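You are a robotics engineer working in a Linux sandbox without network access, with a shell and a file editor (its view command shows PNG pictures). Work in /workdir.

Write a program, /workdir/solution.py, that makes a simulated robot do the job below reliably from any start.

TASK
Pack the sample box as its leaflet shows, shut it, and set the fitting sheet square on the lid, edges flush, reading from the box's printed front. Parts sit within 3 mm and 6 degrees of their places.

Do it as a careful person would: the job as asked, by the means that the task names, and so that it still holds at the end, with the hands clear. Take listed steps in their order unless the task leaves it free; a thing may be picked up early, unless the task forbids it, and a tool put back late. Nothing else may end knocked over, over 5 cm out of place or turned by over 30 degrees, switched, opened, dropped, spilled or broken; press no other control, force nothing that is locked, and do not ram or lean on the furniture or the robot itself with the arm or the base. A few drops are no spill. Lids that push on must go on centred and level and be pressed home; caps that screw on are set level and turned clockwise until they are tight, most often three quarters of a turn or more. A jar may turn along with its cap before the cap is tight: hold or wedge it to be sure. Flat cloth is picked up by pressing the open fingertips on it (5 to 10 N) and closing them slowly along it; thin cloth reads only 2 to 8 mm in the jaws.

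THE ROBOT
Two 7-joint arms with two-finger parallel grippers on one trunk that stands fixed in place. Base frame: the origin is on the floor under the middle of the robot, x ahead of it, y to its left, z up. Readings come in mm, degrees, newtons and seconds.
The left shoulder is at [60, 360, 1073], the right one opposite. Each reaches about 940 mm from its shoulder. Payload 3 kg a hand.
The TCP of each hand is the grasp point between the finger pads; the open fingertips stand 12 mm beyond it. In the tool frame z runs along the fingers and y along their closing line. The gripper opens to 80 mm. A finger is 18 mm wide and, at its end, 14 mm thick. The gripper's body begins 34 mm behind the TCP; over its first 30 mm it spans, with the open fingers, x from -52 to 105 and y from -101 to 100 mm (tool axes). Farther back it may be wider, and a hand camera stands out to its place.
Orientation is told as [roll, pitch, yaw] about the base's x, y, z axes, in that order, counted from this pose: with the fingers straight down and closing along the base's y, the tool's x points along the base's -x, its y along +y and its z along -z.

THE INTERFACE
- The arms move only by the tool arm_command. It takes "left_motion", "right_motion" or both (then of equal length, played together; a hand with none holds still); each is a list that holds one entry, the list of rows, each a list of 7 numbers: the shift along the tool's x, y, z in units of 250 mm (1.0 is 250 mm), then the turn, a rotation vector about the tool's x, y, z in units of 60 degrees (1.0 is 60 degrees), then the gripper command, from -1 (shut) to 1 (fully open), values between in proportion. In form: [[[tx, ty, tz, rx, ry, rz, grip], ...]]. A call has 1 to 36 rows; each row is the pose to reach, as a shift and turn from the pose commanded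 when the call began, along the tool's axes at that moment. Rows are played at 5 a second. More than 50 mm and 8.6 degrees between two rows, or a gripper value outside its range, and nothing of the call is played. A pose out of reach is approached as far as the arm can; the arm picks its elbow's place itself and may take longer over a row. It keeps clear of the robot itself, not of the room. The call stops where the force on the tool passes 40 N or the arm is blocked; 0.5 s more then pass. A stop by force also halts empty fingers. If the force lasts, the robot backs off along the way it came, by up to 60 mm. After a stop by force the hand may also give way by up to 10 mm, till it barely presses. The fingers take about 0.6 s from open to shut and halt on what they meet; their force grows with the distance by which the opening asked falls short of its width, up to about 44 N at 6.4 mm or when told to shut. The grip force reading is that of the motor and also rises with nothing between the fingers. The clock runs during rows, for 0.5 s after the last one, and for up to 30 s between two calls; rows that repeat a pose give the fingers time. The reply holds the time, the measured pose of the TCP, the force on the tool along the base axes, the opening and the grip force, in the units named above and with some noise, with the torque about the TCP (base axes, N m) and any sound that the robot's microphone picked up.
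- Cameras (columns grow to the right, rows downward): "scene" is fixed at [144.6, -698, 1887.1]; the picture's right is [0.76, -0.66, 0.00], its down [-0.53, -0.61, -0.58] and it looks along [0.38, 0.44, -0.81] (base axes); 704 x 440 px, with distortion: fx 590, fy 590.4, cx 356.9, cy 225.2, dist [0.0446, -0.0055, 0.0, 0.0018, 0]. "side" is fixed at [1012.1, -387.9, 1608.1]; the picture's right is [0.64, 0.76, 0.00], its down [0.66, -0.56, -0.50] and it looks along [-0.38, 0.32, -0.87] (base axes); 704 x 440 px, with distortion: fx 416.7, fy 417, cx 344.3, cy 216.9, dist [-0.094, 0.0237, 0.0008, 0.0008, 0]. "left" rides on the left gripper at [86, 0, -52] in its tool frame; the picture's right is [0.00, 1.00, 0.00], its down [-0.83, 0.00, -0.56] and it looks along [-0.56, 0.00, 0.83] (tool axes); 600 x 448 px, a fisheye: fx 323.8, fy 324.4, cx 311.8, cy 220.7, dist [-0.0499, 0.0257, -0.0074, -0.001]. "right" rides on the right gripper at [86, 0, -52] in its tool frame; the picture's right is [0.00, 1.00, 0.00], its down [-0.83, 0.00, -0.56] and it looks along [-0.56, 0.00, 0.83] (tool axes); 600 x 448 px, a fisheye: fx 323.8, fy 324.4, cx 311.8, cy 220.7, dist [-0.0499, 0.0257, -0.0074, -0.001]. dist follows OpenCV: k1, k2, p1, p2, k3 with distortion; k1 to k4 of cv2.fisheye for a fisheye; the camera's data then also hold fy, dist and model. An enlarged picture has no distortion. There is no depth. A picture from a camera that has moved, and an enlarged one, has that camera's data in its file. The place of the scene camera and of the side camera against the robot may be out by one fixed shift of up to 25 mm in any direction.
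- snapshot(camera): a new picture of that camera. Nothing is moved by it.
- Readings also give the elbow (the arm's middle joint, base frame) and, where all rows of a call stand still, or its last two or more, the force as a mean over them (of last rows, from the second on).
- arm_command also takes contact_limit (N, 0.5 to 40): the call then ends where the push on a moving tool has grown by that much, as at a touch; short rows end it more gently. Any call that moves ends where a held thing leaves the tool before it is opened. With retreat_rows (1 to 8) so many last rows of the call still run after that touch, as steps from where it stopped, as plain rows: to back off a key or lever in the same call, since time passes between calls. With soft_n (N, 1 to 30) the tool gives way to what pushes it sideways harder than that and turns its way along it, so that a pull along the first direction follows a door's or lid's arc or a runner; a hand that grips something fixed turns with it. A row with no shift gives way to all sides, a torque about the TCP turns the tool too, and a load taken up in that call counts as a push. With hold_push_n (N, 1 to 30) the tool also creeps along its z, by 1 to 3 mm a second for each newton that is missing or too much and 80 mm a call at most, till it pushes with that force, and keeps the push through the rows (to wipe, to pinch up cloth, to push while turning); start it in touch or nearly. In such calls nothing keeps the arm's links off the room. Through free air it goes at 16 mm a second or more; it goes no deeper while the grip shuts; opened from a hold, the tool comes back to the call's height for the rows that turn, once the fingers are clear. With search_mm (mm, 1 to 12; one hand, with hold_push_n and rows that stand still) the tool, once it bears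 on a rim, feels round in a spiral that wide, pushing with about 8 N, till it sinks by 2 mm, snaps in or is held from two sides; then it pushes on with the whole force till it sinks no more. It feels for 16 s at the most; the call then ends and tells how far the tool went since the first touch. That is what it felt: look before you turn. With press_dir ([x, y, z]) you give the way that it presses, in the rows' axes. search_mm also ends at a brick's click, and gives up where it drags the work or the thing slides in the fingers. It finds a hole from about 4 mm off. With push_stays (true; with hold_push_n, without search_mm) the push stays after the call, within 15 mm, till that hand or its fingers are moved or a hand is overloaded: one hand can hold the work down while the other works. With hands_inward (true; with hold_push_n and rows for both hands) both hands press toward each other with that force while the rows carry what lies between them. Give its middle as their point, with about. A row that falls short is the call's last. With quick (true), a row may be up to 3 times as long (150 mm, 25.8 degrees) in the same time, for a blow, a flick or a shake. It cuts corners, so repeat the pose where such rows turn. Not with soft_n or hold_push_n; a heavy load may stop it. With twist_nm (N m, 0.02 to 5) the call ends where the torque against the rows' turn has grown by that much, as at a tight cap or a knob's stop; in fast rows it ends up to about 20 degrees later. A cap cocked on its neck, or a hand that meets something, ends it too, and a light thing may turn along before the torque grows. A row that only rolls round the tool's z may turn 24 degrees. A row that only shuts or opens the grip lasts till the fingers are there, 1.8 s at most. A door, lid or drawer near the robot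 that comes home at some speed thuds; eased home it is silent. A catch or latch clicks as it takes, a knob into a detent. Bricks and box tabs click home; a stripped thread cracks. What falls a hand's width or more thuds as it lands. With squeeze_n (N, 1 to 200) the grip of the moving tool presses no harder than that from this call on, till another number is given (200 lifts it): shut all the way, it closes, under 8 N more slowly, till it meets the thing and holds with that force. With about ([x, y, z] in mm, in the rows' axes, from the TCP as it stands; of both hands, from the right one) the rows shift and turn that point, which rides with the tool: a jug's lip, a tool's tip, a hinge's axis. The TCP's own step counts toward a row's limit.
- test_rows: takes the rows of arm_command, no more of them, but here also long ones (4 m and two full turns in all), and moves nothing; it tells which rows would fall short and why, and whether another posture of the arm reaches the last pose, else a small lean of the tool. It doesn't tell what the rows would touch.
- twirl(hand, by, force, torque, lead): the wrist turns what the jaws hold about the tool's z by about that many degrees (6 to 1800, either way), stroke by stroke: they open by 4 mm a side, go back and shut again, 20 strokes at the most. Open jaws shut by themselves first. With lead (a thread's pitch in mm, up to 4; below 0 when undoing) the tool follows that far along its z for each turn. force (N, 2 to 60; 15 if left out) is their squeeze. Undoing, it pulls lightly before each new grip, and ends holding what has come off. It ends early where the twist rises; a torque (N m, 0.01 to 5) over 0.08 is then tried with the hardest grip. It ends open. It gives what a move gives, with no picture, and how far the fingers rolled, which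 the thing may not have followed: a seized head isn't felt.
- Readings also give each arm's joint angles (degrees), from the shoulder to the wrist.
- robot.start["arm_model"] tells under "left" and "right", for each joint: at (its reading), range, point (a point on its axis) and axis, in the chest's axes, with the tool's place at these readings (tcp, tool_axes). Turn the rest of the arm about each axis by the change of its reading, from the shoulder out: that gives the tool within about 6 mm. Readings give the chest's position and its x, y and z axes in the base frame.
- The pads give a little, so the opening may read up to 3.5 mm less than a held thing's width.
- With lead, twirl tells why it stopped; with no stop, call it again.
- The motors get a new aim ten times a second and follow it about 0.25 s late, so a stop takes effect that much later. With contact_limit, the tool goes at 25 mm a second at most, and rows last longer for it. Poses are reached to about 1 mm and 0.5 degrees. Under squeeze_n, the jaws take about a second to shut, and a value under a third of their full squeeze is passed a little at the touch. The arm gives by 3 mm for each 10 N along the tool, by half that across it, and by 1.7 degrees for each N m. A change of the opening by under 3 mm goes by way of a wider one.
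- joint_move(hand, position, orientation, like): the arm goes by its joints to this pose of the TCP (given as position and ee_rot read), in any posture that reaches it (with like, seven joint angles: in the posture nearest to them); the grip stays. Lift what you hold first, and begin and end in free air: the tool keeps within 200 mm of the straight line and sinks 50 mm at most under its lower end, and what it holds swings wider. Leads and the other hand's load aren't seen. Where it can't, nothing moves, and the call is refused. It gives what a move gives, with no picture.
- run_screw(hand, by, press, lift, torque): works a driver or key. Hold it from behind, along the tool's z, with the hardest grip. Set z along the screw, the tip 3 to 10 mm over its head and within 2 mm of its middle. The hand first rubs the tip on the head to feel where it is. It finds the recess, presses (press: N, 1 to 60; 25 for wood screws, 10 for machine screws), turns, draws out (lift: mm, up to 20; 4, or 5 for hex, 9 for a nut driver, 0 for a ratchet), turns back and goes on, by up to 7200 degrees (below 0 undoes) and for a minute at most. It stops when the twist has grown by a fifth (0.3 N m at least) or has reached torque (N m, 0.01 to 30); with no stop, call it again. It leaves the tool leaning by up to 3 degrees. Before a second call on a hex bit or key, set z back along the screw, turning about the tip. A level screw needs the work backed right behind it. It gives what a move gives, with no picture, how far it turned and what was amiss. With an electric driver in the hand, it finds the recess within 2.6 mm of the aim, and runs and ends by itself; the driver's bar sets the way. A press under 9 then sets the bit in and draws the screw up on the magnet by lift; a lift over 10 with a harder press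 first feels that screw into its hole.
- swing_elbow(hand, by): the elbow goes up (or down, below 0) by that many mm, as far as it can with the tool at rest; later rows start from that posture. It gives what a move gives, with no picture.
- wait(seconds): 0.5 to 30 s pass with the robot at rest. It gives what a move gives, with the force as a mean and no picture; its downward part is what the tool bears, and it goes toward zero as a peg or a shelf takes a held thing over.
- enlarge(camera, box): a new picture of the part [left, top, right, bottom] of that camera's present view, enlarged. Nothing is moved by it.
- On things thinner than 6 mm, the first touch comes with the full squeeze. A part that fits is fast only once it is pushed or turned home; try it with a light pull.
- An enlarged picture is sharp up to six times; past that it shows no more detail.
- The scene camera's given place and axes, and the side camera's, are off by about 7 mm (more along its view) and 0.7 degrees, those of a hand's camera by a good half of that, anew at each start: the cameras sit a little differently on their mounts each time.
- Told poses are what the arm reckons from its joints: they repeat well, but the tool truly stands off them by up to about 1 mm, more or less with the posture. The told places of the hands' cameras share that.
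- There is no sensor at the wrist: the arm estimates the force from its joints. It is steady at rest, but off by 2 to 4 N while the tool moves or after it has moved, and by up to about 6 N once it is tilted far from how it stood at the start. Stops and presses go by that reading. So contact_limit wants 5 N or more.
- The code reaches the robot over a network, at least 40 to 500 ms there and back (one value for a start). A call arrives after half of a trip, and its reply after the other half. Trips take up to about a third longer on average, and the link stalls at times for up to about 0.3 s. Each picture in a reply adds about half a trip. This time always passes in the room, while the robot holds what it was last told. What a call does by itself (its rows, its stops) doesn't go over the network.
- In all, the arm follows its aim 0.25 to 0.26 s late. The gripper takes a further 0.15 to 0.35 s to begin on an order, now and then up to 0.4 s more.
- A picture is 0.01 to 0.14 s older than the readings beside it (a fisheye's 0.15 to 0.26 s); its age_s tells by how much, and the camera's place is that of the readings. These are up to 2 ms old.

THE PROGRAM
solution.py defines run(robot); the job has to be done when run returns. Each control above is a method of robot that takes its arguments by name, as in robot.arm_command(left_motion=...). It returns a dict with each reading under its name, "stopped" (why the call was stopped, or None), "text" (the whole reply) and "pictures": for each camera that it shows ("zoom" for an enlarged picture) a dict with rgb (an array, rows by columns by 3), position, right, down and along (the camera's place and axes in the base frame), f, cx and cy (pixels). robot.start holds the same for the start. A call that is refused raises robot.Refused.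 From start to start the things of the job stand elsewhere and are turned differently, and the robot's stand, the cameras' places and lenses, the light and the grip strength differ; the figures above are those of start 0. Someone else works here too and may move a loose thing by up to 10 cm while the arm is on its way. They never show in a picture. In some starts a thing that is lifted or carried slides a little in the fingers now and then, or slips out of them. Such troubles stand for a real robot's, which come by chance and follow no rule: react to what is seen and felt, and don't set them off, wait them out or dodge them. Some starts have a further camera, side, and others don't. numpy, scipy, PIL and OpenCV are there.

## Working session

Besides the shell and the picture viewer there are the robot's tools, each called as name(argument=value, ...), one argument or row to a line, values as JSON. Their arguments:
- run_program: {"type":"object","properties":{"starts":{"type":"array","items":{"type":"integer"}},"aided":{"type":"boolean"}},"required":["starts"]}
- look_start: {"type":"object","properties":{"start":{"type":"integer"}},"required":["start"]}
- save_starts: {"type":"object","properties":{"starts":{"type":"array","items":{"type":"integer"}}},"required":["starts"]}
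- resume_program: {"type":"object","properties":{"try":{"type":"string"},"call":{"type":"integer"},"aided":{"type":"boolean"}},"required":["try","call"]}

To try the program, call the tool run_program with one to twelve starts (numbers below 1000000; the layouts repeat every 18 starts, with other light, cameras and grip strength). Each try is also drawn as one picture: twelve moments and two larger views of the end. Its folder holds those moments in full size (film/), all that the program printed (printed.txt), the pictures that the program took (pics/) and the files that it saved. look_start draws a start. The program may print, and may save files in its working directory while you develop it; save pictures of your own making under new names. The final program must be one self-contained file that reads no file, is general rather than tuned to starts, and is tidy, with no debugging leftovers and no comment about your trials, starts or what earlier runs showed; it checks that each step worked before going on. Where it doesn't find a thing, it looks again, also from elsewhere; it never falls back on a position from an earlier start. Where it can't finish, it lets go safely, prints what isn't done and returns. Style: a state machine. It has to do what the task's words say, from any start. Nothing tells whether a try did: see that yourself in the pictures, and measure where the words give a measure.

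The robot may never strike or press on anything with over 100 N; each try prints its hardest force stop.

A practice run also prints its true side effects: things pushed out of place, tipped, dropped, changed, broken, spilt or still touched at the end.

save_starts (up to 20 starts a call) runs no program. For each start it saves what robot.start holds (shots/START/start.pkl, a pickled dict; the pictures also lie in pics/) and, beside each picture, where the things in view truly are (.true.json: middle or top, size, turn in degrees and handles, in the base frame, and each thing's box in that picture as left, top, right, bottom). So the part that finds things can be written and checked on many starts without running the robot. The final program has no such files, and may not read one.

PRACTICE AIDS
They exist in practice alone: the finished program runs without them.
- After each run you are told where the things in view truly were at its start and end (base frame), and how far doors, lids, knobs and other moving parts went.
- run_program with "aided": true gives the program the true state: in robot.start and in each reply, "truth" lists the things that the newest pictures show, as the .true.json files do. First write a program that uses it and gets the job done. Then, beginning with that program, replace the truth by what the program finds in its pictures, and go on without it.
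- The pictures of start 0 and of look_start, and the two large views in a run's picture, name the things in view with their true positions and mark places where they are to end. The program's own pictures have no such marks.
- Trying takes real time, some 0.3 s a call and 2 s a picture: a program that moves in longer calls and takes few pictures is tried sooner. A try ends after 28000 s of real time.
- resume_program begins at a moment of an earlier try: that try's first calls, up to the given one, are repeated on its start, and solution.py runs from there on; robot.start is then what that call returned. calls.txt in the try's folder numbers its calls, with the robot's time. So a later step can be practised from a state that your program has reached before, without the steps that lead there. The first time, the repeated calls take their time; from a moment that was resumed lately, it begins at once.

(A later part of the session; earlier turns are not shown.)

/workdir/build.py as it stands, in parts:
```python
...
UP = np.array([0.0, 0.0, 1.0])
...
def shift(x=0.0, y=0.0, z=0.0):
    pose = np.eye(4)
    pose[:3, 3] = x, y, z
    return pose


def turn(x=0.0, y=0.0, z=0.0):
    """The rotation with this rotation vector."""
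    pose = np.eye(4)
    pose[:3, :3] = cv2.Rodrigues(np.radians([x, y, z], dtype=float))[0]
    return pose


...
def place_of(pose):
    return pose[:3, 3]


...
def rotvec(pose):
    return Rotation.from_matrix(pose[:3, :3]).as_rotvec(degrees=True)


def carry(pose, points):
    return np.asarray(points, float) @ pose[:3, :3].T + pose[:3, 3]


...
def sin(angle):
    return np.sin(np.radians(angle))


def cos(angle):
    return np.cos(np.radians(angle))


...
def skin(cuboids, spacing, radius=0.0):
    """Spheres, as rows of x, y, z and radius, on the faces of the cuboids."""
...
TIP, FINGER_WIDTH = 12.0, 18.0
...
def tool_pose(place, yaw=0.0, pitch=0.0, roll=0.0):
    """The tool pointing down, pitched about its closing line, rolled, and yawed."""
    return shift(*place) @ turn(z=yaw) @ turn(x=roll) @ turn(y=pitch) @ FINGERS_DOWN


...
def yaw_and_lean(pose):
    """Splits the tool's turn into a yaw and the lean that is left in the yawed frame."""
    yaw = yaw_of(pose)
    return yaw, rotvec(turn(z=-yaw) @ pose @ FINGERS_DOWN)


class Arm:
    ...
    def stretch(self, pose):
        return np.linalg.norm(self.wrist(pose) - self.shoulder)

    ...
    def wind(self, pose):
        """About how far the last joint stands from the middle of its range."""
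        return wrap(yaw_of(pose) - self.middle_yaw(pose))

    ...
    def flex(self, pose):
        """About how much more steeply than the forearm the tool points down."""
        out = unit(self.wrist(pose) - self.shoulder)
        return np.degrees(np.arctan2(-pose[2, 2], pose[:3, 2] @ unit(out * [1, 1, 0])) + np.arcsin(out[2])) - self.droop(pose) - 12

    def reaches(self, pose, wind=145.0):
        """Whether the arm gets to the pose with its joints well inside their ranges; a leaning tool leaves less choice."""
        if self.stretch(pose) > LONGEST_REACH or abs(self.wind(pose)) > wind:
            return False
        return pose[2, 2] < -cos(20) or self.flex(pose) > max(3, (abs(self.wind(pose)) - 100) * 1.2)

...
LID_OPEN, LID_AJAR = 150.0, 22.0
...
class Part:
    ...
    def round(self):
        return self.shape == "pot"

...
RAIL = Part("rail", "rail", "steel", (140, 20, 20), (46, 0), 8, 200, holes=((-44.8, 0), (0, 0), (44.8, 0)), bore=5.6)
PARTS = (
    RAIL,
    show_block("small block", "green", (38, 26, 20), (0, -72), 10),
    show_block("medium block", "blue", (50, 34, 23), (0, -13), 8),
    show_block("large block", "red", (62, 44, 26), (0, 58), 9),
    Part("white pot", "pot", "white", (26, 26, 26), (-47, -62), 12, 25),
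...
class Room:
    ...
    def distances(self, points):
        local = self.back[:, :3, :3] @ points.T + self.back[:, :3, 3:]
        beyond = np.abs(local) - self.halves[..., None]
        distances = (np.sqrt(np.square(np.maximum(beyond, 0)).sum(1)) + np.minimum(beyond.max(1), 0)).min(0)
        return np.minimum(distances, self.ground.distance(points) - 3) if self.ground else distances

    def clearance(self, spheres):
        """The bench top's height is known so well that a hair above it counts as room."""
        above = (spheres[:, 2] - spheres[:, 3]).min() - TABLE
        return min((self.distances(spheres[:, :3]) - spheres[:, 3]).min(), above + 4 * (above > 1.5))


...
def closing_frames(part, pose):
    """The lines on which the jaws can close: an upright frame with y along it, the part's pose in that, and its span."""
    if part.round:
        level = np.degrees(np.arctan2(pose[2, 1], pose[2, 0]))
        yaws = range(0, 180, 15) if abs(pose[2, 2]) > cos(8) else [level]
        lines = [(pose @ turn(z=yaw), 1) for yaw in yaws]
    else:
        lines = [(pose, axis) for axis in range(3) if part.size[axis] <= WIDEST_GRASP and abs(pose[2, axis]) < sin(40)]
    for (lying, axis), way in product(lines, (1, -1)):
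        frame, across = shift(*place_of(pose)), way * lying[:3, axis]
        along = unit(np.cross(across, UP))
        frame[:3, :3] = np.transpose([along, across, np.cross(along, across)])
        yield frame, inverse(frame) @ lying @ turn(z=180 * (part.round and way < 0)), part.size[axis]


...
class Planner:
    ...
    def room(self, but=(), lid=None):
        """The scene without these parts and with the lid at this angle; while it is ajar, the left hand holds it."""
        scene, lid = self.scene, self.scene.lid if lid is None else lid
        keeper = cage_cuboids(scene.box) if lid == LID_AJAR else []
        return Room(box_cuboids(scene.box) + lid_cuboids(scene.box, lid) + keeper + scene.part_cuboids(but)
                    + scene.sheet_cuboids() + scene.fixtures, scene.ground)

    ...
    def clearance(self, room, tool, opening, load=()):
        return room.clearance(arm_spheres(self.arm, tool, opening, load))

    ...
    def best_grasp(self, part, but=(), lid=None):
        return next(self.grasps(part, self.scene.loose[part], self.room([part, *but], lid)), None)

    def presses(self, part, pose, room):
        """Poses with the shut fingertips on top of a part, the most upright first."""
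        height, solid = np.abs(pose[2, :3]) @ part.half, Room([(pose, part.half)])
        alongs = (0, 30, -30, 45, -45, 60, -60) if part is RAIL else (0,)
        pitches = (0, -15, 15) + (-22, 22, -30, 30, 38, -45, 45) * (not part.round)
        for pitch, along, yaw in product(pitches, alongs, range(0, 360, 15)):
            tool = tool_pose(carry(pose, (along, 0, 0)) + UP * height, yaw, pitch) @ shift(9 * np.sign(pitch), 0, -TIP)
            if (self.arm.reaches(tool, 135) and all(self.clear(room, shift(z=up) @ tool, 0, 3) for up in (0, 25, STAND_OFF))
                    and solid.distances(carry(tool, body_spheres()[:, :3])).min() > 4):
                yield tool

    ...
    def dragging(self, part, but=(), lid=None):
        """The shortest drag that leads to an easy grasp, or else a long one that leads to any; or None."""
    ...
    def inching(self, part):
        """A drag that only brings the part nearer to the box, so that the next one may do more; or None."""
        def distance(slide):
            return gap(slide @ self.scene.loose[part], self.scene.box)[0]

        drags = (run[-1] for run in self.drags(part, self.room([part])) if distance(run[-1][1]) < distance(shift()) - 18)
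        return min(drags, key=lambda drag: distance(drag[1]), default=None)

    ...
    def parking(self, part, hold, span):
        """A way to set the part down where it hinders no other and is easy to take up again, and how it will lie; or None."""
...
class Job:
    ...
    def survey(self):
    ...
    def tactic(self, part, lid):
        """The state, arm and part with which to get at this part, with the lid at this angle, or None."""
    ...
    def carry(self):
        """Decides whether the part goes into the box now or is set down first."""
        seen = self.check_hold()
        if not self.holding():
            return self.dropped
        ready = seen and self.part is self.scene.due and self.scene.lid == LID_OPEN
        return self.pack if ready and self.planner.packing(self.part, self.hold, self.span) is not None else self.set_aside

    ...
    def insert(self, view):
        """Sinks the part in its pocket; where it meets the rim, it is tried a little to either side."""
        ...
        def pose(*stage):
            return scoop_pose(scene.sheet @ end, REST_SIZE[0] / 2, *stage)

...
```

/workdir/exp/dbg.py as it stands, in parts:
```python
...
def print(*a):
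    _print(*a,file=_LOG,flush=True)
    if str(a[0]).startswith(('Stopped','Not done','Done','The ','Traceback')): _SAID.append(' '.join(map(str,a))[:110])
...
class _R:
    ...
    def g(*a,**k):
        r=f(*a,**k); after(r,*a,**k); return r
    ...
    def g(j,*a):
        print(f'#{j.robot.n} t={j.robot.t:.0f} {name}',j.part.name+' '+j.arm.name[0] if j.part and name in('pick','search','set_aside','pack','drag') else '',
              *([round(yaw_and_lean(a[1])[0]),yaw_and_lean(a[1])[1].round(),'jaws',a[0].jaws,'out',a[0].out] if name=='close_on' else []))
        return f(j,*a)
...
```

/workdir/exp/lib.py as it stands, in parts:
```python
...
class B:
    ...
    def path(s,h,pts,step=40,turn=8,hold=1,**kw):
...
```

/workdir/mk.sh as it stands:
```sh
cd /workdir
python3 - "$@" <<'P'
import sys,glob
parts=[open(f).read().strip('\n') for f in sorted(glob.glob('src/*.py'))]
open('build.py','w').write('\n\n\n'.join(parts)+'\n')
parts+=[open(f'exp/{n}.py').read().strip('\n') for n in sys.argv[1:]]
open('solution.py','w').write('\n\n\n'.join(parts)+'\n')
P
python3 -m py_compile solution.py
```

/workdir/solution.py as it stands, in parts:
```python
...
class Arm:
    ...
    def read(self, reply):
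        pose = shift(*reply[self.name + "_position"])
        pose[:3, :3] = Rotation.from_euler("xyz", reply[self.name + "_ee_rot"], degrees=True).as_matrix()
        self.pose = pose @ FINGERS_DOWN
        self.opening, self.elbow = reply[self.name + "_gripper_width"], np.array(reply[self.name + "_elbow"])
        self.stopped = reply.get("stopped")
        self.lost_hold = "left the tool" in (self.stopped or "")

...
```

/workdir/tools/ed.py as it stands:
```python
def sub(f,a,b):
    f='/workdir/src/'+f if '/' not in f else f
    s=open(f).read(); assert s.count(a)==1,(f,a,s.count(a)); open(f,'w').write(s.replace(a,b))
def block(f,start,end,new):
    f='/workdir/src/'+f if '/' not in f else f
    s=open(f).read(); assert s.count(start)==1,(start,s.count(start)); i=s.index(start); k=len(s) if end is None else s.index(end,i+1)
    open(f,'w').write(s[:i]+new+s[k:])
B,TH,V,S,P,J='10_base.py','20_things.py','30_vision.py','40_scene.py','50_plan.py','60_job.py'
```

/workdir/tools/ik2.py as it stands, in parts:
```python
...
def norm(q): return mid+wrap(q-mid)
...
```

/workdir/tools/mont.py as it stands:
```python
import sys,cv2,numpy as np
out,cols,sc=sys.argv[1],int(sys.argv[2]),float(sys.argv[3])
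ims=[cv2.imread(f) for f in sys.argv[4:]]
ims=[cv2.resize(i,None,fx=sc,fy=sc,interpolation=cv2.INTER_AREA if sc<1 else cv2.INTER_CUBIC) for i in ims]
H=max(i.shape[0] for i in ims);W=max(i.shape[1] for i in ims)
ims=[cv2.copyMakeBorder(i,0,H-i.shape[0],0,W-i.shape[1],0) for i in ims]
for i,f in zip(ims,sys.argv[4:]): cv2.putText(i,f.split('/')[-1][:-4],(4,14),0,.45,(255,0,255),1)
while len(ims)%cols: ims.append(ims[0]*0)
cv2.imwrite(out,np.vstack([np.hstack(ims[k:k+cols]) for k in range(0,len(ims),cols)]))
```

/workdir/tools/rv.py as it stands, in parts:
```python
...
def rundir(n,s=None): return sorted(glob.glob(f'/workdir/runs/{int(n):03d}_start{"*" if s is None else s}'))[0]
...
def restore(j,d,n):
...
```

```bash
cd /workdir; cut -c1-200 runs/058_start209/log.txt; echo; grep -n "" runs/058_start213/log.txt | tail -75 | cut -c1-200
```

```text
#0 t=0 survey 
   fixtures 3
   fixtures 4
   v022 sheet [-228.68   70.08  -24.98] [  -0.     -0.   -106.91]
   find rail [ 207. -225.   10.] v022
   find small block [ -42. -320.   10.] v022
   find medium block [ -91. -246.   12.] v022
   find large block [164. -87.  13.] v022
   find white pot [ -78. -182.   13.] v022
   find orange pack [  17. -159.   12.] v022
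   find yellow pot [  67. -236.   14.] v022
#22 t=46 pick rail r
   elbow [-29.5, -37.6, 20.3, 147.6, 13.0, 68.8, -18.0]
   v027 no box
   doubt rail [ 887. -325.  740.] truth ([957.0, -397.0, 740.0], 109.0, 0)
#27 t=76 examine 
   v029 no box
   v038 no box
   settle rail [ 986. -283.  740.] z [0. 0. 1.] turns 0 truth ([957.0, -397.0, 740.0], 109.0, 0)
#39 t=133 search rail r
   find rail [ 278. -297.   10.] v042
#42 t=157 search rail r
   find rail [ 278. -297.   10.] v044
#44 t=161 search rail r
   find rail [ 278. -296.   10.] v046
#46 t=166 search rail r
   find rail [ 278. -296.   10.] v048
#48 t=170 search rail r
   find rail [ 277. -297.   10.] v050
#50 t=175 search rail r
Stopped: could not find the rail where a hand can take it
Not done: pack the rail, pack the small block, pack the medium block, pack the large block, pack the white pot, pack the orange pack, pack the yellow pot, shut the lid, set the sheet on the lid
calls 51 time 180.3 cpu 80

58:   v106 held w 43.9 d [-0.07  0.05  0.05] [ 0.03 -0.08  0.02] in box [ 0.19  0.09 15.69] [ -0.27   6.11 179.85]
59:   v109 held w 43.9 d [-0.03 -0.01 -0.  ] [-0.03  0.09  0.04] in box [-0.14  0.97  5.55] [  0.25   6.69 179.78]
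60:   v113 pocket [-0.38  0.51 -0.06] [-0.    0.1  -0.06]
61:Packed the large block.
62:#113 t=213 pick white pot r
63:   v116 no box
64:#116 t=220 close_on  -70 [-0. -0.  0.] jaws 42.0 out [0. 0. 1.]
65:   grip 25.0
66:   v124 no box
67:   v124 held w 25.0 d [-0.3   0.66 -0.27] [ 0.19 -0.62 -0.  ] 
68:#124 t=233 pack white pot r
69:   v127 held w 25.0 d [ 0.01 -0.19  0.01] [0.07 0.07 0.  ] in box [ 0.56  0.31 47.68] [-0.11 -0.3  90.26]
70:   v130 held w 25.0 d [ 0.02 -0.06  0.01] [0.06 0.03 0.  ] in box [ 0.    0.11 16.08] [ 0.15 -0.07 89.73]
71:   v133 held w 25.0 d [-0.01  0.02  0.01] [0.02 0.01 0.  ] in box [ 0.28 -0.7   1.55] [ 0.15 -0.09 90.22]
72:   v137 pocket [ 0.37 -0.37 -0.01] [ 0.01 -0.    0.  ]
73:Packed the white pot.
74:#137 t=258 pick orange pack r
75:   elbow [22.6, 33.4, 12.3, 109.1, -11.6, 38.4, -144.1]
76:#141 t=267 close_on  -13 [0. 0. 0.] jaws 59.0 out [0. 0. 1.]
77:   grip 48.6
78:   v149 no box
79:   v149 held w 48.6 d [-1.2   0.22  0.08] [ 0.04  0.07 -0.08] 
80:#149 t=280 pack orange pack r
81:   v151 held w 48.3 d [0.17 0.05 4.05] [-0.11 -0.26  0.05] in box [ 0.04  0.04 43.94] [ -0.04  -0.42 179.88]
82:   v154 held w 48.3 d [-0.15 -0.01  0.05] [ 0.    0.26 -0.02] in box [ 1.11 -0.14 15.46] [  -0.22   -0.39 -179.77]
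83:   v157 held w 48.3 d [-0.1  -0.02 -0.01] [ 0.01  0.09 -0.  ] in box [0.38 0.36 4.08] [ -0.21  -0.14 179.74]
84:   v161 pocket [ 0.34 -0.38  0.08] [ 0.01  0.   -0.15]
85:Packed the orange pack.
86:#161 t=302 search yellow pot r
87:   find yellow pot False v164
88:   find yellow pot False v166
89:   v168 no box
90:   find yellow pot False v168
91:   find yellow pot False v170
92:   find yellow pot False v172
93:   find yellow pot False v172
94:#172 t=328 hold_lid 
95:   v182 no box
96:   v184 no box
97:   find yellow pot [192. -26.  14.] v184
98:#184 t=362 pick yellow pot r
99:   v187 no box
100:#187 t=367 close_on  -159 [ 0. 24. -0.] jaws 48.0 out [0. 0. 1.]
101:   grip 30.8
102:  #194 STOP in row 8 (right hand): the held thing left the tool; the commanded 
103:  #194 short right [0.31 0.47] joints [24.9, 71.1, 8.0, 50.0, -16.6, 35.8, -163.0] F [1.4, 0.2, -0.1] w 0.0
104:#194 t=380 dropped 
105:The yellow pot slipped out of the fingers.
106:   doubt yellow pot [815.  55. 744.] truth ([831.0, 8.0, 746.0], 4.0, 90)
107:#195 t=382 examine 
108:   v197 no box
109:   v200 no box
110:   settle yellow pot [830.  10. 746.] z [ 0.06 -1.    0.  ] turns 1 truth ([831.0, 8.0, 746.0], 4.0, 90)
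111:#201 t=395 open_lid 
112:   v210 lid 150.3 150.0
113:#210 t=431 search yellow pot r
114:   find yellow pot [204. -72.  16.] v213
115:#213 t=437 examine 
116:   settle yellow pot [830.  10. 746.] z [ 0.07 -1.    0.  ] turns 1 truth ([831.0, 8.0, 746.0], 4.0, 90)
117:#216 t=445 search yellow pot r
118:   find yellow pot [204. -72.  16.] v219
119:#219 t=455 examine 
120:   settle yellow pot [829.  10. 746.] z [ 0.07 -1.    0.  ] turns 1 truth ([831.0, 8.0, 746.0], 4.0, 90)
121:#222 t=463 search yellow pot r
122:   find yellow pot [204. -73.  16.] v225
123:#225 t=473 examine 
124:   settle yellow pot [829.  10. 746.] z [ 0.06 -1.   -0.  ] turns 1 truth ([831.0, 8.0, 746.0], 4.0, 90)
125:#228 t=481 search yellow pot r
126:   find yellow pot [204. -70.  16.] v231
127:#231 t=491 examine 
128:   settle yellow pot [829.  10. 746.] z [ 0.06 -1.   -0.  ] turns 1 truth ([831.0, 8.0, 746.0], 4.0, 90)
129:#234 t=498 search yellow pot r
130:Stopped: could not find the yellow pot where a hand can take it
131:Not done: pack the yellow pot, shut the lid, set the sheet on the lid
132:calls 236 time 507.6 cpu 76
```

```bash
cd /workdir; rm -f /tmp/a.png; python tools/mont.py /tmp/a.png 2 1 runs/058_start213/v187.png runs/058_start213/v197.png runs/058_start213/v200.png runs/058_start209/v042.png; ls runs/058_start213/film runs/058_start209/film
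```

```text
runs/058_start209/film:
00_0s.png
01_12s.png
02_20s.png
03_37s.png
04_64s.png
05_76s.png
06_82s.png
07_103s.png
08_131s.png
09_157s.png
10_166s.png
11_180s.png

runs/058_start213/film:
00_0s.png
01_29s.png
02_64s.png
03_87s.png
04_112s.png
05_143s.png
06_169s.png
07_220s.png
08_274s.png
09_342s.png
10_424s.png
11_508s.png
```

View /tmp/a.png

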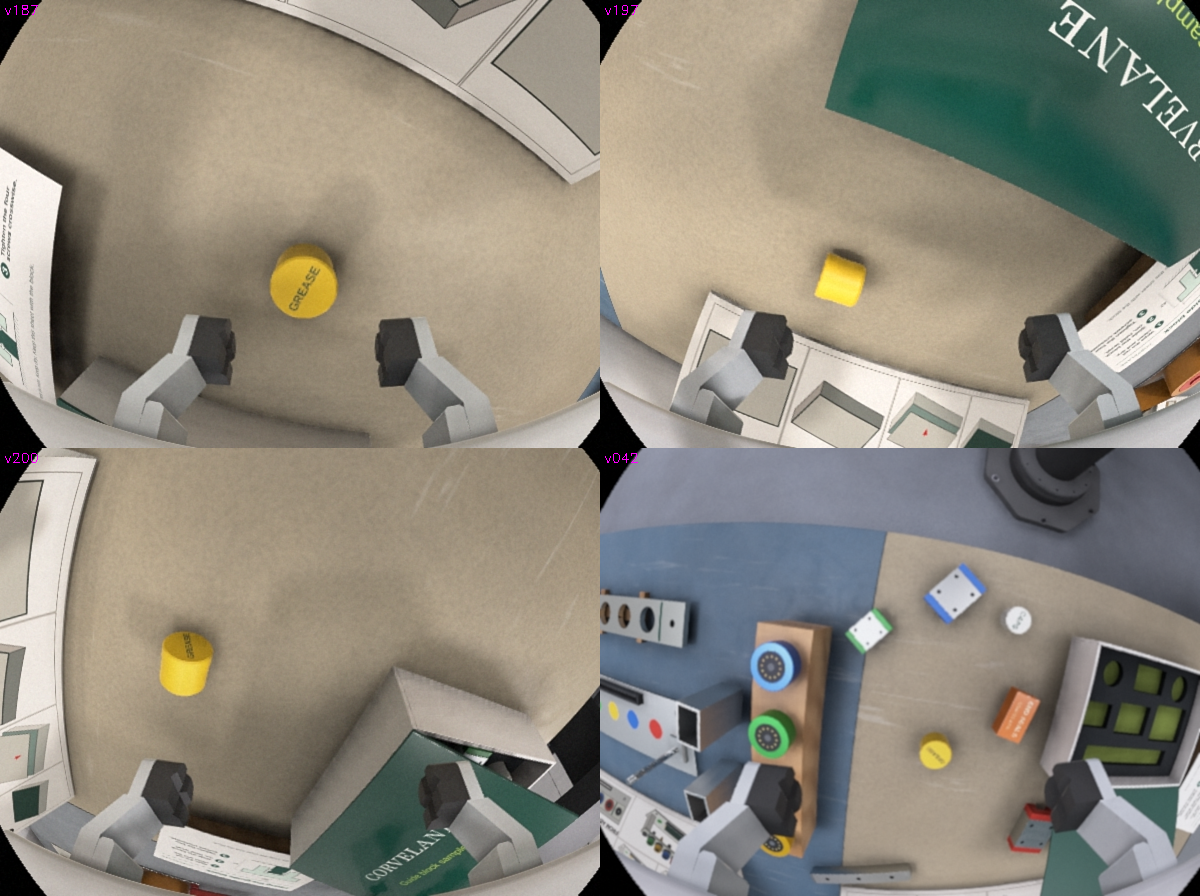

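```bash
cd /workdir; cat tools/mc_move.py; cat tools/moves.py | head -30; python tools/moves.py 2>&1 | tail -50
```

```text
import sys,time; sys.path.insert(0,'/workdir/tools')
from rv import *
# usage: parity N part-index…
par,N=int(sys.argv[1]),int(sys.argv[2]); res=[]
for s in range(par,18,2):
    j=cached(s); sc=j.scene; base=dict(sc.loose)
    for k in map(int,sys.argv[3:]):
        part=PARTS[k]
        if part not in base: continue
        sc.packed={p:p.seat() for p in PARTS[:k]}; rng=np.random.default_rng(s*10+k); out=''
        n=0
        for _ in range(200):
            if n==N: break
            far,way,yaw=rng.uniform(45,100),rng.uniform(0,360),rng.uniform(-15,15)
            pose=shift(far*cos(way),far*sin(way))@base[part]@turn(z=yaw)
            sc.loose={p:q for p,q in base.items() if p not in PARTS[:k]}; sc.loose[part]=pose
            pl=j.planners[j.right]; room=pl.room([part]); body=skin([(pose,part.half)],8)[:,:3]
            if room.distances(body).min()<4 or body[:,0].min()<440: continue
            n+=1
            for p in j.planners.values(): p.verdicts.clear()
            t0=time.time(); t=j.tactic(part,LID_OPEN); c='.'
            if t is None: c='L' if j.tactic(part,LID_AJAR) else 'X'
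            elif t[0].__name__=='drag': c='d'
            elif t[2] is not part: c='o'
            out+=c; res.append((s,k,pose,c,time.time()-t0))
        print(s,part.name,place_of(base[part])[:2].round(),round(heading(base[part])),out,'rack',place_of(sc.fixtures[0][0])[:2].round(),flush=True)
pickle.dump(res,open(f'/tmp/mc{par}.pkl','wb'))
import sys,re,glob,json,os,numpy as np
seen=set(); n=0
for d in sorted(glob.glob('/workdir/runs/*_start*')):
    f=d+'/log.txt'
    if not os.path.exists(f): continue
    s=int(d.split('start')[1]); L=open(f).read().split('\n')
    T=json.load(open(glob.glob(f'/workdir/shots/{s%18}/pics/*scene*.true.json')[0])); T=T if isinstance(T,list) else T['things']
    new=s not in seen; seen.add(s); n+=new
    for i,l in enumerate(L):
        m=re.match(r'\s+doubt (.*?) \[(.*?)\] truth \(\[(.*?)\], (.*?), (.*?)\)',l)
        if m and not any('slipped' in x or 'set_aside' in x for x in L[max(0,i-4):i+1]):
            a=np.array(m[2].split(),float); b=np.array(m[3].split(','),float)
            if np.linalg.norm(a-b)>15 and a[2]<750: print(d[-14:],s%18,m[1],a,(b-a).round(),round(np.linalg.norm(b-a)),m[4],'|',[x.split()[2] for x in L[:i] if x.startswith('#')][-1])
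print(n)
uns/033_start5 5 small block [ 815. -254.  740.] [-94.  10.   0.] 95 -89.0 | pick
ns/043_start36 0 rail [ 834. -325.  740.] [-16. -56.   0.] 58 12.0 | close_on
ns/043_start39 3 rail [ 740. -189.  740.] [-7. -6. 12.] 15 108.0 | examine
ns/043_start39 3 rail [ 730. -202.  740.] [-31.  -9.  19.] 37 137.0 | examine
ns/043_start41 5 rail [ 746. -263.  740.] [19. 61.  0.] 64 -101.0 | pick
ns/044_start62 8 rail [ 794. -273.  740.] [ 11. -43.   0.] 44 99.0 | pick
ns/045_start75 3 rail [ 772. -232.  740.] [ 10. -63.   0.] 64 -22.0 | pick
ns/045_start77 5 small block [ 835. -163.  740.] [25. 50.  0.] 56 -89.0 | close_on
ns/046_start83 11 large block [ 845. -187.  743.] [29. 56.  0.] 63 156.0 | pick
ns/046_start83 11 large block [ 869. -228.  743.] [ 6. 20.  0.] 21 154.0 | drag
s/047_start118 10 small block [ 598. -348.  740.] [52. -7.  0.] 52 120.0 | close_on
s/049_start136 10 rail [ 791. -313.  740.] [32. 57.  0.] 65 -94.0 | pick
s/049_start152 8 rail [ 794. -274.  740.] [ 78. -51.   0.] 93 105.0 | pick
s/050_start100 10 rail [ 791. -312.  740.] [-24.  82.   0.] 85 -90.0 | pick
s/050_start136 10 yellow pot [ 478. -314.  744.] [ 81. -48.   0.] 94 -53.0 | pick
s/051_start101 11 large block [ 844. -188.  743.] [ 61. -30.   0.] 68 177.0 | pick
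s/051_start103 13 rail [ 881. -265.  740.] [ 11. -79.   0.] 80 46.0 | close_on
s/052_start103 13 orange pack [488.  -4. 742.] [-23. -57.   0.] 61 -64.0 | pick
s/056_start200 2 small block [ 674. -314.  740.] [92. 24.  0.] 95 -142.0 | pick
ns/057_start12 12 rail [ 792. -196.  740.] [ 92. -27.   0.] 96 7.0 | pick
ns/057_start16 16 white pot [ 812. -264.  743.] [ 72. -41.   0.] 83 37.0 | close_on
uns/057_start8 8 small block [ 620. -208.  740.] [ 11. -51.   0.] 52 86.0 | close_on
s/058_start209 11 rail [ 887. -325.  740.] [ 70. -72.   0.] 100 109.0 | pick
s/058_start210 12 small block [ 471. -143.  740.] [  8. -92.   0.] 92 118.0 | close_on
s/058_start215 17 rail [787.   7. 740.] [ 3. 91.  0.] 91 26.0 | pick
91
```

```bash
cd /workdir; cat > /tmp/t3.py <<'EOF'
import sys,time; sys.path.insert(0,'/workdir/tools')
from rv import *
import build
d=rundir(58,209); j,views=survey(d); sc=j.scene
v,m=restore(j,d,'v050'); 
P=RAIL; pose=shift(957,-397,740)@turn(z=109); sc.loose[P]=pose
print([ (place_of(p).round(),h) for p,h in sc.fixtures], j.right.shoulder)
pl=j.planners[j.right]; room=pl.room([P]); arm=j.right
print(room.distances(skin([(pose,P.half)],8)[:,:3]).min())
height=10
for along in (45,60,66):
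  for pitch in (30,38,45,52,60):
    for yaw in range(0,360,15):
        for sg in (1,-1):
            tool = tool_pose(carry(pose, (-along, 0, 0)) + UP * height, yaw, sg*pitch) @ shift(9 * sg, 0, -TIP)
            if arm.stretch(tool)<722: print(along,sg*pitch,yaw,round(arm.stretch(tool),1),round(arm.wind(tool)),round(arm.flex(tool)),arm.reaches(tool,135),[round(pl.clearance(room,shift(z=up)@tool,0),1) for up in (0,25,55)])
EOF
python /tmp/t3.py
```

```text
[(array([ 766., -487.,  763.]), array([125.,  27.,  33.])), (array([ 766., -487.,  773.]), array([110.,  19.,  43.])), (array([ 779., -612.,  776.]), array([137.5,  65. ,  46. ])), (array([1086., -193.,  839.]), array([ 76.5, 212. , 141.5]))] [  59.9 -359.9 1073. ]
24.851444425468465
```

```bash
cd /workdir; sed -i 's/(-along, 0, 0)/(along, 0, 0)/' /tmp/t3.py; python /tmp/t3.py
```

```text
[(array([ 766., -487.,  763.]), array([125.,  27.,  33.])), (array([ 766., -487.,  773.]), array([110.,  19.,  43.])), (array([ 779., -612.,  776.]), array([137.5,  65. ,  46. ])), (array([1086., -193.,  839.]), array([ 76.5, 212. , 141.5]))] [  59.9 -359.9 1073. ]
24.851444425468465
45 -38 0 713.7 -45 17 True [np.float64(-7.2), np.float64(14.5), np.float64(33.5)]
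45 -38 15 715.6 -29 20 False [np.float64(-7.2), np.float64(21.8), np.float64(51.8)]
45 38 165 715.8 119 20 False [np.float64(13.4), np.float64(21.7), np.float64(33.9)]
45 38 180 713.7 135 17 False [np.float64(3.2), np.float64(14.5), np.float64(33.5)]
45 38 195 715.6 151 20 False [np.float64(18.0), np.float64(33.1), np.float64(43.3)]
45 -38 345 715.8 -61 20 False [np.float64(-7.2), np.float64(21.7), np.float64(33.9)]
45 -45 0 708.1 -45 5 True [np.float64(-19.7), np.float64(8.3), np.float64(27.5)]
45 -45 15 709.2 -30 7 True [np.float64(-19.7), np.float64(9.3), np.float64(39.3)]
45 -45 30 715.1 -13 16 False [np.float64(-19.7), np.float64(9.3), np.float64(25.9)]
45 45 150 715.6 102 16 False [np.float64(4.9), np.float64(10.4), np.float64(26.6)]
45 45 165 709.3 119 8 False [np.float64(14.0), np.float64(20.1), np.float64(27.5)]
45 45 180 708.1 135 5 False [np.float64(3.2), np.float64(8.3), np.float64(27.5)]
45 45 195 709.2 150 7 False [np.float64(7.9), np.float64(23.1), np.float64(44.6)]
45 45 210 715.1 167 16 False [np.float64(17.7), np.float64(37.6), np.float64(54.5)]
45 -45 330 715.6 -78 16 False [np.float64(-19.7), np.float64(9.3), np.float64(26.6)]
45 -45 345 709.3 -61 8 True [np.float64(-19.7), np.float64(9.3), np.float64(27.5)]
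45 -52 0 707.1 -45 -5 False [np.float64(-31.6), np.float64(-6.6), np.float64(22.2)]
45 -52 15 706.3 -30 -3 False [np.float64(-31.6), np.float64(-6.6), np.float64(27.4)]
45 -52 30 710.2 -13 5 True [np.float64(-31.6), np.float64(-6.6), np.float64(26.8)]
45 52 150 710.6 102 5 True [np.float64(-4.2), np.float64(4.8), np.float64(12.9)]
45 52 165 706.4 120 -3 False [np.float64(-9.0), np.float64(15.9), np.float64(24.2)]
45 52 180 707.1 135 -5 False [np.float64(3.2), np.float64(3.7), np.float64(22.2)]
45 52 195 706.3 150 -3 False [np.float64(-2.6), np.float64(12.5), np.float64(34.7)]
45 52 210 710.2 167 5 False [np.float64(3.4), np.float64(24.9), np.float64(47.5)]
45 -52 330 710.6 -78 5 True [np.float64(-31.6), np.float64(-6.6), np.float64(12.9)]
45 -52 345 706.4 -60 -3 False [np.float64(-31.6), np.float64(-6.6), np.float64(24.2)]
45 -60 0 711.5 -45 -13 False [np.float64(-44.4), np.float64(-19.4), np.float64(14.6)]
45 -60 15 706.4 -32 -12 False [np.float64(-44.4), np.float64(-19.4), np.float64(14.6)]
45 -60 30 706.9 -13 -6 False [np.float64(-44.4), np.float64(-19.4), np.float64(14.6)]
45 -60 45 721.9 5 13 False [np.float64(-44.4), np.float64(-19.4), np.float64(5.7)]
45 60 150 707.3 102 -6 False [np.float64(-22.5), np.float64(-3.7), np.float64(2.0)]
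45 60 165 706.1 121 -12 False [np.float64(-17.2), np.float64(-6.0), np.float64(16.6)]
45 60 180 711.5 135 -13 False [np.float64(-16.4), np.float64(3.2), np.float64(15.6)]
45 60 195 706.4 148 -12 False [np.float64(-14.3), np.float64(0.4), np.float64(23.9)]
45 60 210 706.9 167 -6 False [np.float64(-9.0), np.float64(8.7), np.float64(33.7)]
45 60 225 721.9 -175 13 False [np.float64(-18.5), np.float64(2.0), np.float64(27.7)]
45 -60 330 707.3 -78 -6 False [np.float64(-44.4), np.float64(-19.4), np.float64(2.0)]
45 -60 345 706.1 -59 -12 False [np.float64(-44.4), np.float64(-19.4), np.float64(14.6)]
60 -30 0 720.9 -46 34 False [np.float64(11.6), np.float64(26.3), np.float64(31.1)]
60 30 180 720.9 134 34 False [np.float64(9.9), np.float64(18.5), np.float64(28.7)]
60 -38 0 709.2 -46 15 True [np.float64(-7.2), np.float64(21.6), np.float64(30.8)]
60 -38 15 710.8 -30 17 True [np.float64(-7.2), np.float64(21.8), np.float64(38.9)]
60 -38 30 717.3 -14 25 False [np.float64(-7.2), np.float64(21.8), np.float64(43.5)]
60 38 150 719.0 101 28 False [np.float64(0.9), np.float64(14.5), np.float64(33.0)]
60 38 165 711.5 118 18 False [np.float64(7.5), np.float64(11.1), np.float64(19.9)]
60 38 180 709.2 134 15 False [np.float64(17.4), np.float64(21.6), np.float64(30.8)]
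60 38 195 710.8 150 17 False [np.float64(17.3), np.float64(32.6), np.float64(38.9)]
60 38 210 717.3 166 25 False [np.float64(23.7), np.float64(35.4), np.float64(45.6)]
60 -38 330 719.0 -79 28 False [np.float64(-7.2), np.float64(14.5), np.float64(33.0)]
60 -38 345 711.5 -62 18 True [np.float64(-7.2), np.float64(11.1), np.float64(19.9)]
60 -45 0 703.7 -46 3 True [np.float64(-19.7), np.float64(9.3), np.float64(30.7)]
60 -45 15 704.6 -31 5 True [np.float64(-19.7), np.float64(9.3), np.float64(38.8)]
60 -45 30 710.0 -14 12 True [np.float64(-19.7), np.float64(9.3), np.float64(39.3)]
60 45 150 711.7 101 14 True [np.float64(-1.3), np.float64(-0.4), np.float64(16.8)]
60 45 165 705.0 118 6 False [np.float64(4.2), np.float64(7.8), np.float64(14.5)]
60 45 180 703.7 134 3 False [np.float64(17.4), np.float64(18.8), np.float64(30.7)]
60 45 195 704.6 149 5 False [np.float64(8.0), np.float64(22.8), np.float64(38.8)]
60 45 210 710.0 166 12 False [np.float64(19.6), np.float64(39.9), np.float64(52.6)]
60 -45 330 711.7 -79 14 True [np.float64(-19.7), np.float64(-0.4), np.float64(16.8)]
60 -45 345 705.0 -62 6 True [np.float64(-19.7), np.float64(7.8), np.float64(14.5)]
60 -52 0 702.7 -46 -6 False [np.float64(-31.6), np.float64(-6.6), np.float64(27.4)]
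60 -52 15 702.0 -31 -5 False [np.float64(-31.6), np.float64(-6.6), np.float64(27.4)]
60 -52 30 705.2 -14 2 False [np.float64(-31.6), np.float64(-6.6), np.float64(27.4)]
60 -52 45 719.2 4 20 False [np.float64(-31.6), np.float64(-6.6), np.float64(16.7)]
60 52 150 706.8 101 4 True [np.float64(-3.5), np.float64(-1.4), np.float64(0.6)]
60 52 165 702.0 119 -4 False [np.float64(-9.6), np.float64(4.3), np.float64(11.1)]
60 52 180 702.7 134 -6 False [np.float64(11.0), np.float64(17.5), np.float64(29.9)]
60 52 195 702.0 149 -5 False [np.float64(0.7), np.float64(12.3), np.float64(34.4)]
60 52 210 705.2 166 2 False [np.float64(5.6), np.float64(26.3), np.float64(49.5)]
60 52 225 719.2 -176 20 False [np.float64(10.1), np.float64(29.1), np.float64(47.9)]
60 -52 330 706.8 -79 4 True [np.float64(-31.6), np.float64(-6.6), np.float64(0.6)]
60 -52 345 702.0 -61 -4 False [np.float64(-31.6), np.float64(-6.6), np.float64(11.1)]
60 -60 0 707.2 -46 -15 False [np.float64(-44.4), np.float64(-19.4), np.float64(14.6)]
60 -60 15 702.4 -33 -14 False [np.float64(-44.4), np.float64(-19.4), np.float64(14.6)]
60 -60 30 702.0 -15 -9 False [np.float64(-44.4), np.float64(-19.4), np.float64(14.6)]
60 -60 45 716.1 4 7 False [np.float64(-44.4), np.float64(-19.4), np.float64(14.6)]
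60 60 135 720.0 82 14 False [np.float64(-21.3), np.float64(-15.1), np.float64(-2.7)]
60 60 150 703.4 101 -7 False [np.float64(-26.1), np.float64(-4.2), np.float64(-2.3)]
60 60 165 701.5 120 -13 False [np.float64(-16.5), np.float64(-8.4), np.float64(8.3)]
60 60 180 707.2 134 -15 False [np.float64(-22.2), np.float64(3.7), np.float64(25.4)]
60 60 195 702.4 147 -14 False [np.float64(-4.6), np.float64(3.3), np.float64(23.6)]
60 60 210 702.0 165 -9 False [np.float64(-9.0), np.float64(9.7), np.float64(35.1)]
60 60 225 716.1 -176 7 False [np.float64(-12.1), np.float64(9.8), np.float64(35.2)]
60 -60 315 720.0 -98 14 False [np.float64(-44.4), np.float64(-19.4), np.float64(-2.7)]
60 -60 330 703.4 -79 -7 False [np.float64(-44.4), np.float64(-19.4), np.float64(-2.3)]
60 -60 345 701.5 -60 -13 False [np.float64(-44.4), np.float64(-19.4), np.float64(8.3)]
66 -30 0 719.2 -47 32 False [np.float64(11.6), np.float64(25.3), np.float64(25.6)]
66 -30 15 720.8 -31 35 False [np.float64(11.6), np.float64(32.7), np.float64(32.6)]
66 30 165 721.8 117 36 False [np.float64(7.8), np.float64(13.9), np.float64(26.0)]
66 30 180 719.2 133 32 False [np.float64(10.8), np.float64(19.4), np.float64(25.6)]
66 30 195 720.8 149 35 False [np.float64(11.1), np.float64(19.7), np.float64(29.9)]
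66 -30 345 721.8 -63 36 False [np.float64(7.8), np.float64(13.9), np.float64(26.0)]
66 -38 0 707.5 -47 14 True [np.float64(-7.2), np.float64(21.8), np.float64(25.2)]
66 -38 15 709.0 -31 16 True [np.float64(-7.2), np.float64(21.8), np.float64(32.9)]
66 -38 30 715.3 -14 23 False [np.float64(-7.2), np.float64(21.8), np.float64(43.2)]
66 38 150 717.6 101 26 False [np.float64(-2.7), np.float64(10.2), np.float64(29.5)]
66 38 165 709.9 117 17 False [np.float64(2.5), np.float64(6.3), np.float64(14.4)]
66 38 180 707.5 133 14 False [np.float64(22.0), np.float64(25.3), np.float64(25.2)]
66 38 195 709.0 149 16 False [np.float64(18.7), np.float64(33.3), np.float64(32.9)]
66 38 210 715.3 166 23 False [np.float64(23.7), np.float64(36.3), np.float64(43.2)]
66 -38 330 717.6 -79 26 False [np.float64(-7.2), np.float64(10.2), np.float64(29.5)]
66 -38 345 709.9 -63 17 True [np.float64(-7.2), np.float64(6.3), np.float64(14.4)]
66 -45 0 702.0 -47 3 False [np.float64(-19.7), np.float64(9.3), np.float64(25.0)]
66 -45 15 702.8 -31 4 True [np.float64(-19.7), np.float64(9.3), np.float64(32.9)]
66 -45 30 708.1 -14 11 True [np.float64(-19.7), np.float64(9.3), np.float64(39.3)]
66 -45 45 721.6 3 29 False [np.float64(-19.7), np.float64(9.3), np.float64(21.0)]
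66 45 150 710.3 101 14 True [np.float64(-2.5), np.float64(-1.6), np.float64(13.9)]
66 45 165 703.4 117 5 False [np.float64(-1.5), np.float64(2.2), np.float64(8.8)]
66 45 180 702.0 133 3 False [np.float64(22.0), np.float64(24.2), np.float64(25.0)]
66 45 195 702.8 149 4 False [np.float64(11.4), np.float64(24.8), np.float64(32.9)]
66 45 210 708.1 166 11 False [np.float64(19.6), np.float64(40.4), np.float64(47.1)]
66 45 225 721.6 -177 29 False [np.float64(23.6), np.float64(37.6), np.float64(47.9)]
66 -45 330 710.3 -79 14 True [np.float64(-19.7), np.float64(-1.6), np.float64(13.9)]
66 -45 345 703.4 -63 5 True [np.float64(-19.7), np.float64(2.2), np.float64(8.8)]
66 -52 0 701.0 -47 -7 False [np.float64(-31.6), np.float64(-6.6), np.float64(25.0)]
66 -52 15 700.3 -32 -5 False [np.float64(-31.6), np.float64(-6.6), np.float64(27.4)]
66 -52 30 703.3 -15 1 False [np.float64(-31.6), np.float64(-6.6), np.float64(27.4)]
66 -52 45 717.0 3 17 False [np.float64(-31.6), np.float64(-6.6), np.float64(22.4)]
66 52 135 721.6 83 24 False [np.float64(-22.0), np.float64(-1.9), np.float64(9.0)]
66 52 150 705.3 101 4 True [np.float64(-3.2), np.float64(-2.3), np.float64(-0.4)]
66 52 165 700.3 118 -4 False [np.float64(-9.7), np.float64(1.3), np.float64(6.9)]
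66 52 180 701.0 133 -7 False [np.float64(7.0), np.float64(22.6), np.float64(25.0)]
66 52 195 700.3 148 -5 False [np.float64(5.5), np.float64(15.8), np.float64(34.4)]
66 52 210 703.3 165 1 False [np.float64(4.0), np.float64(26.3), np.float64(49.9)]
66 52 225 717.0 -177 17 False [np.float64(13.4), np.float64(32.7), np.float64(52.1)]
66 -52 315 721.6 -97 24 False [np.float64(-31.6), np.float64(-6.6), np.float64(9.0)]
66 -52 330 705.3 -79 4 True [np.float64(-31.6), np.float64(-6.6), np.float64(-0.4)]
66 -52 345 700.3 -62 -4 False [np.float64(-31.6), np.float64(-6.6), np.float64(6.9)]
66 -60 0 705.5 -46 -16 False [np.float64(-44.4), np.float64(-19.4), np.float64(14.6)]
66 -60 15 700.8 -33 -15 False [np.float64(-44.4), np.float64(-19.4), np.float64(14.6)]
66 -60 30 700.2 -15 -9 False [np.float64(-44.4), np.float64(-19.4), np.float64(14.6)]
66 -60 45 713.9 4 5 True [np.float64(-44.4), np.float64(-19.4), np.float64(14.6)]
66 60 135 718.9 82 12 False [np.float64(-26.5), np.float64(-18.5), np.float64(-2.5)]
66 60 150 701.9 101 -7 False [np.float64(-26.3), np.float64(-3.8), np.float64(-3.1)]
66 60 165 699.7 119 -14 False [np.float64(-19.6), np.float64(-10.1), np.float64(2.6)]
66 60 180 705.5 134 -16 False [np.float64(-24.3), np.float64(1.8), np.float64(21.9)]
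66 60 195 700.8 147 -15 False [np.float64(-1.0), np.float64(8.8), np.float64(25.5)]
66 60 210 700.2 165 -9 False [np.float64(-9.0), np.float64(9.3), np.float64(35.1)]
66 60 225 713.9 -176 5 False [np.float64(-8.4), np.float64(12.2), np.float64(38.0)]
66 -60 315 718.9 -98 12 False [np.float64(-44.4), np.float64(-19.4), np.float64(-2.5)]
66 -60 330 701.9 -79 -7 False [np.float64(-44.4), np.float64(-19.4), np.float64(-3.1)]
66 -60 345 699.7 -61 -14 False [np.float64(-44.4), np.float64(-19.4), np.float64(2.6)]
```

```bash
cd /workdir; cat tools/drops.py | head -20; python tools/drops.py 2>&1 | tail -70
```

```text
import sys; sys.path.insert(0,'/workdir/tools')
from rv import *
TN={'rail':'sample rail','small block':'small show block','medium block':'medium show block','large block':'large show block','white pot':'white cap pot','orange pack':'orange seal pack','yellow pot':'yellow grease pot'}
def episodes(d):
    """(part, [view names]) for every examine episode"""
    out=[]; cur=None
    for n in names(d):
        m=meta(d,n); k=next(iter(m.get('doubtful',{})),None)
        if k is None: cur=None; continue
        if cur is None or cur[0].name!=k: cur=(PN[k],[]); out.append(cur)
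        cur[1].append(n)
    return out
def truth(d,ns,p):
    for n in ns[::-1]:
        for t in meta(d,n)['truth'] or []:
            if t['name']==TN[p.name]: return t
def load(d,ns):
    j=job(d); vs=[]
    for n in ns:
        v,m=restore(j,d,n); v.shows_box=j.scene.take_in(v)
Traceback (most recent call last):
  File "/workdir/tools/drops.py", line 34, in <module>
    h=len(rows)//2; cv2.imwrite('/tmp/a.png',np.hstack([np.vstack(rows[:h]),np.vstack(rows[h:])]))
                                                        ~~~~~~~~~^^^^^^^^^^
ValueError: need at least one array to concatenate
```

```bash
cd /workdir; cat > tools/landings.py <<'EOF'
import sys,re,glob,os,numpy as np
n=0
for d in sorted(glob.glob('/workdir/runs/*_start*')):
    f=d+'/log.txt'
    if not os.path.exists(f): continue
    src=open(d+'/solution.py').read()
    if 'FORCE' in src and 'drop' in src.split('import json')[-1]: pass
    L=open(f).read().split('\n')
    for i,l in enumerate(L):
        if 'slipped' in l and any('left the tool' in x for x in L[max(0,i-6):i]):
            m=re.match(r'\s+doubt (.*?) \[(.*?)\] truth \(\[(.*?)\], (.*?), (.*?)\)',L[i+1])
            st=[x.split()[2] for x in L[:i] if x.startswith('#')][-2]
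            if m:
                a=np.array(m[2].split(),float); b=np.array(m[3].split(','),float)
                print(d[-14:],m[1].ljust(13),st.ljust(10),b,round(np.linalg.norm((b-a)[:2])),'tilt',m[5],'|',[x for x in L if x.startswith(('Done','Not done'))][-1:][0][:20] if any(x.startswith(('Done','Not done')) for x in L) else '?')
EOF
python tools/landings.py
```

```text
uns/033_start4 medium block  close_on   [ 491. -218.  741.] 1 tilt 0 | Done.
ns/044_start57 rail          withdraw   [ 776. -246.  740.] 34 tilt 0 | Not done: pack the s
ns/045_start72 medium block  set_aside  [ 811. -212.  741.] 9 tilt 0 | Done.
ns/045_start78 rail          withdraw   [ 772. -211.  740.] 100 tilt 0 | Done.
ns/045_start79 small block   withdraw   [ 693. -240.  740.] 104 tilt 0 | Done.
ns/046_start85 medium block  close_on   [ 584. -228.  741.] 4 tilt 0 | Done.
s/047_start100 large block   close_on   [ 691. -272.  743.] 1 tilt 0 | Not done: pack the l
s/047_start118 small block   withdraw   [ 624. -391.  743.] 71 tilt 90 | Not done: pack the l
s/049_start100 medium block  close_on   [ 866. -290.  741.] 1 tilt 0 | Not done: pack the l
s/049_start116 small block   withdraw   [ 622. -204.  740.] 66 tilt 0 | Not done: pack the l
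s/049_start116 medium block  close_on   [ 508. -330.  741.] 14 tilt 0 | Not done: pack the l
s/049_start116 large block   close_on   [ 715. -212.  743.] 1 tilt 0 | Not done: pack the l
s/049_start116 large block   close_on   [ 721. -211.  743.] 248 tilt 0 | Not done: pack the l
s/049_start118 large block   close_on   [ 701. -261.  743.] 13 tilt 0 | Not done: pack the l
s/050_start100 medium block  close_on   [ 743. -223.  741.] 158 tilt 0 | Not done: pack the m
s/050_start118 rail          close_on   [ 773. -312.  740.] 20 tilt 79 | Not done: shut the l
s/050_start118 large block   close_on   [473. -23. 743.] 1 tilt 0 | Not done: shut the l
s/050_start134 large block   close_on   [ 750. -182.  743.] 264 tilt 0 | Not done: shut the l
s/050_start134 large block   withdraw   [ 780. -155.  743.] 96 tilt 0 | Not done: shut the l
s/056_start198 medium block  close_on   [ 772. -162.  741.] 0 tilt 0 | Done.
s/056_start198 large block   withdraw   [630.   9. 767.] 2 tilt 0 | Done.
s/056_start202 rail          close_on   [ 768. -231.  740.] 13 tilt 0 | Done.
s/056_start202 medium block  close_on   [ 502. -234.  741.] 19 tilt 0 | Done.
s/056_start203 rail          withdraw   [ 740. -287.  740.] 104 tilt 0 | Done.
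s/056_start205 orange pack   close_on   [ 524. -248.  742.] 0 tilt 0 | Done.
s/058_start211 large block   close_on   [ 493. -160.  743.] 10 tilt 0 | Done.
s/058_start212 large block   set_aside  [ 807. -183.  743.] 37 tilt 0 | Done.
s/058_start212 large block   withdraw   [ 771. -199.  752.] 24 tilt 90 | Done.
s/058_start213 yellow pot    close_on   [831.   8. 746.] 50 tilt 90 | Not done: pack the y
```

```bash
cd /workdir; cat > /tmp/e.py <<'EOF'
import sys; sys.path.insert(0,'/workdir/tools')
from ed import *
sub(P,'''        level = np.degrees(np.arctan2(pose[2, 1], pose[2, 0]))
        yaws = range(0, 180, 15) if abs(pose[2, 2]) > cos(8) else [level]
        lines = [(pose @ turn(z=yaw), 1) for yaw in yaws]
''','''        level = np.degrees(np.arctan2(pose[2, 1], pose[2, 0]))
        yaws = range(0, 180, 15) if abs(pose[2, 2]) > cos(8) else [level]
        lines = [(pose @ turn(z=yaw), axis) for yaw in yaws for axis in (1, 2)[:1 + (abs(pose[2, 2]) < sin(20))]]
''')
sub(P,"alongs = (0, 30, -30, 45, -45, 60, -60) if part is RAIL else (0,)","alongs = (0, 30, -30, 45, -45, 60, -60, 65, -65) if part is RAIL else (0,)")
sub(P,"(-22, 22, -30, 30, 38, -45, 45)","(-22, 22, -30, 30, -33, 38, -45, 45)")
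EOF
python /tmp/e.py; sh mk.sh dbg; cat > /tmp/t4.py <<'EOF'
import sys,time; sys.path.insert(0,'/workdir/tools')
from rv import *
d=rundir(58,209); j,views=survey(d); sc=j.scene
v,m=restore(j,d,'v050'); 
P=RAIL; pose=shift(957,-397,740)@turn(z=109); sc.loose[P]=pose
t0=time.time(); t=j.tactic(P,LID_OPEN); print(t and (t[0].__name__,t[1].name,t[2].name),time.time()-t0)
pl=j.planners[j.right]; r=pl.dragging(P) or pl.inching(P); print(r and (place_of(r[0]),yaw_and_lean(r[0]),place_of(r[1])))
d=rundir(58,213); j,views=survey(d); sc=j.scene
v,m=restore(j,d,'v200'); P=PARTS[-1]; sc.doubtful={}; sc.loose[P]=shift(830,10,746)@turn(z=4)@turn(x=90)@turn(z=33)
for lid in (LID_OPEN,LID_AJAR):
    t0=time.time(); t=j.tactic(P,lid); print(t and (t[0].__name__,t[1].name,t[2].name),time.time()-t0)
    if t:
        pl=j.planners[t[1]]; g=pl.best_grasp(P,lid=lid); print(place_of(g.tool),yaw_and_lean(g.tool),g.span,g.jaws,place_of(g.hold),rotvec(g.hold))
        sc.lid=lid; t[1].pose=g.stand_off; t[1].can_follow=lambda s: True; del sc.loose[P]
        t0=time.time(); r=pl.parking(P,g.hold,g.span); print(r and (place_of(r[1]),r[1][:3,2],yaw_and_lean(r[0].tool)),time.time()-t0)
EOF
python /tmp/t4.py
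```

```text
('drag', 'right', 'rail') 1.1425302028656006
(array([ 936.85, -335.54,  764.97]), (np.float64(-0.0), array([  0., -33.,   0.])), array([-37.59,  13.68,   0.  ]))
None 0.24247193336486816
('pick', 'right', 'yellow pot') 0.06030559539794922
[830.  10. 751.] (np.float64(-176.0), array([ 0., 24., -0.])) 28 44.0 [-2.03  0.    4.57] [-79.   51.3  51.3]
(array([813.21, -54.78, 746.  ]), array([ 0.07, -1.  ,  0.  ]), (np.float64(-176.00000000000003), array([ 0., 24.,  0.]))) 1.647895336151123
```

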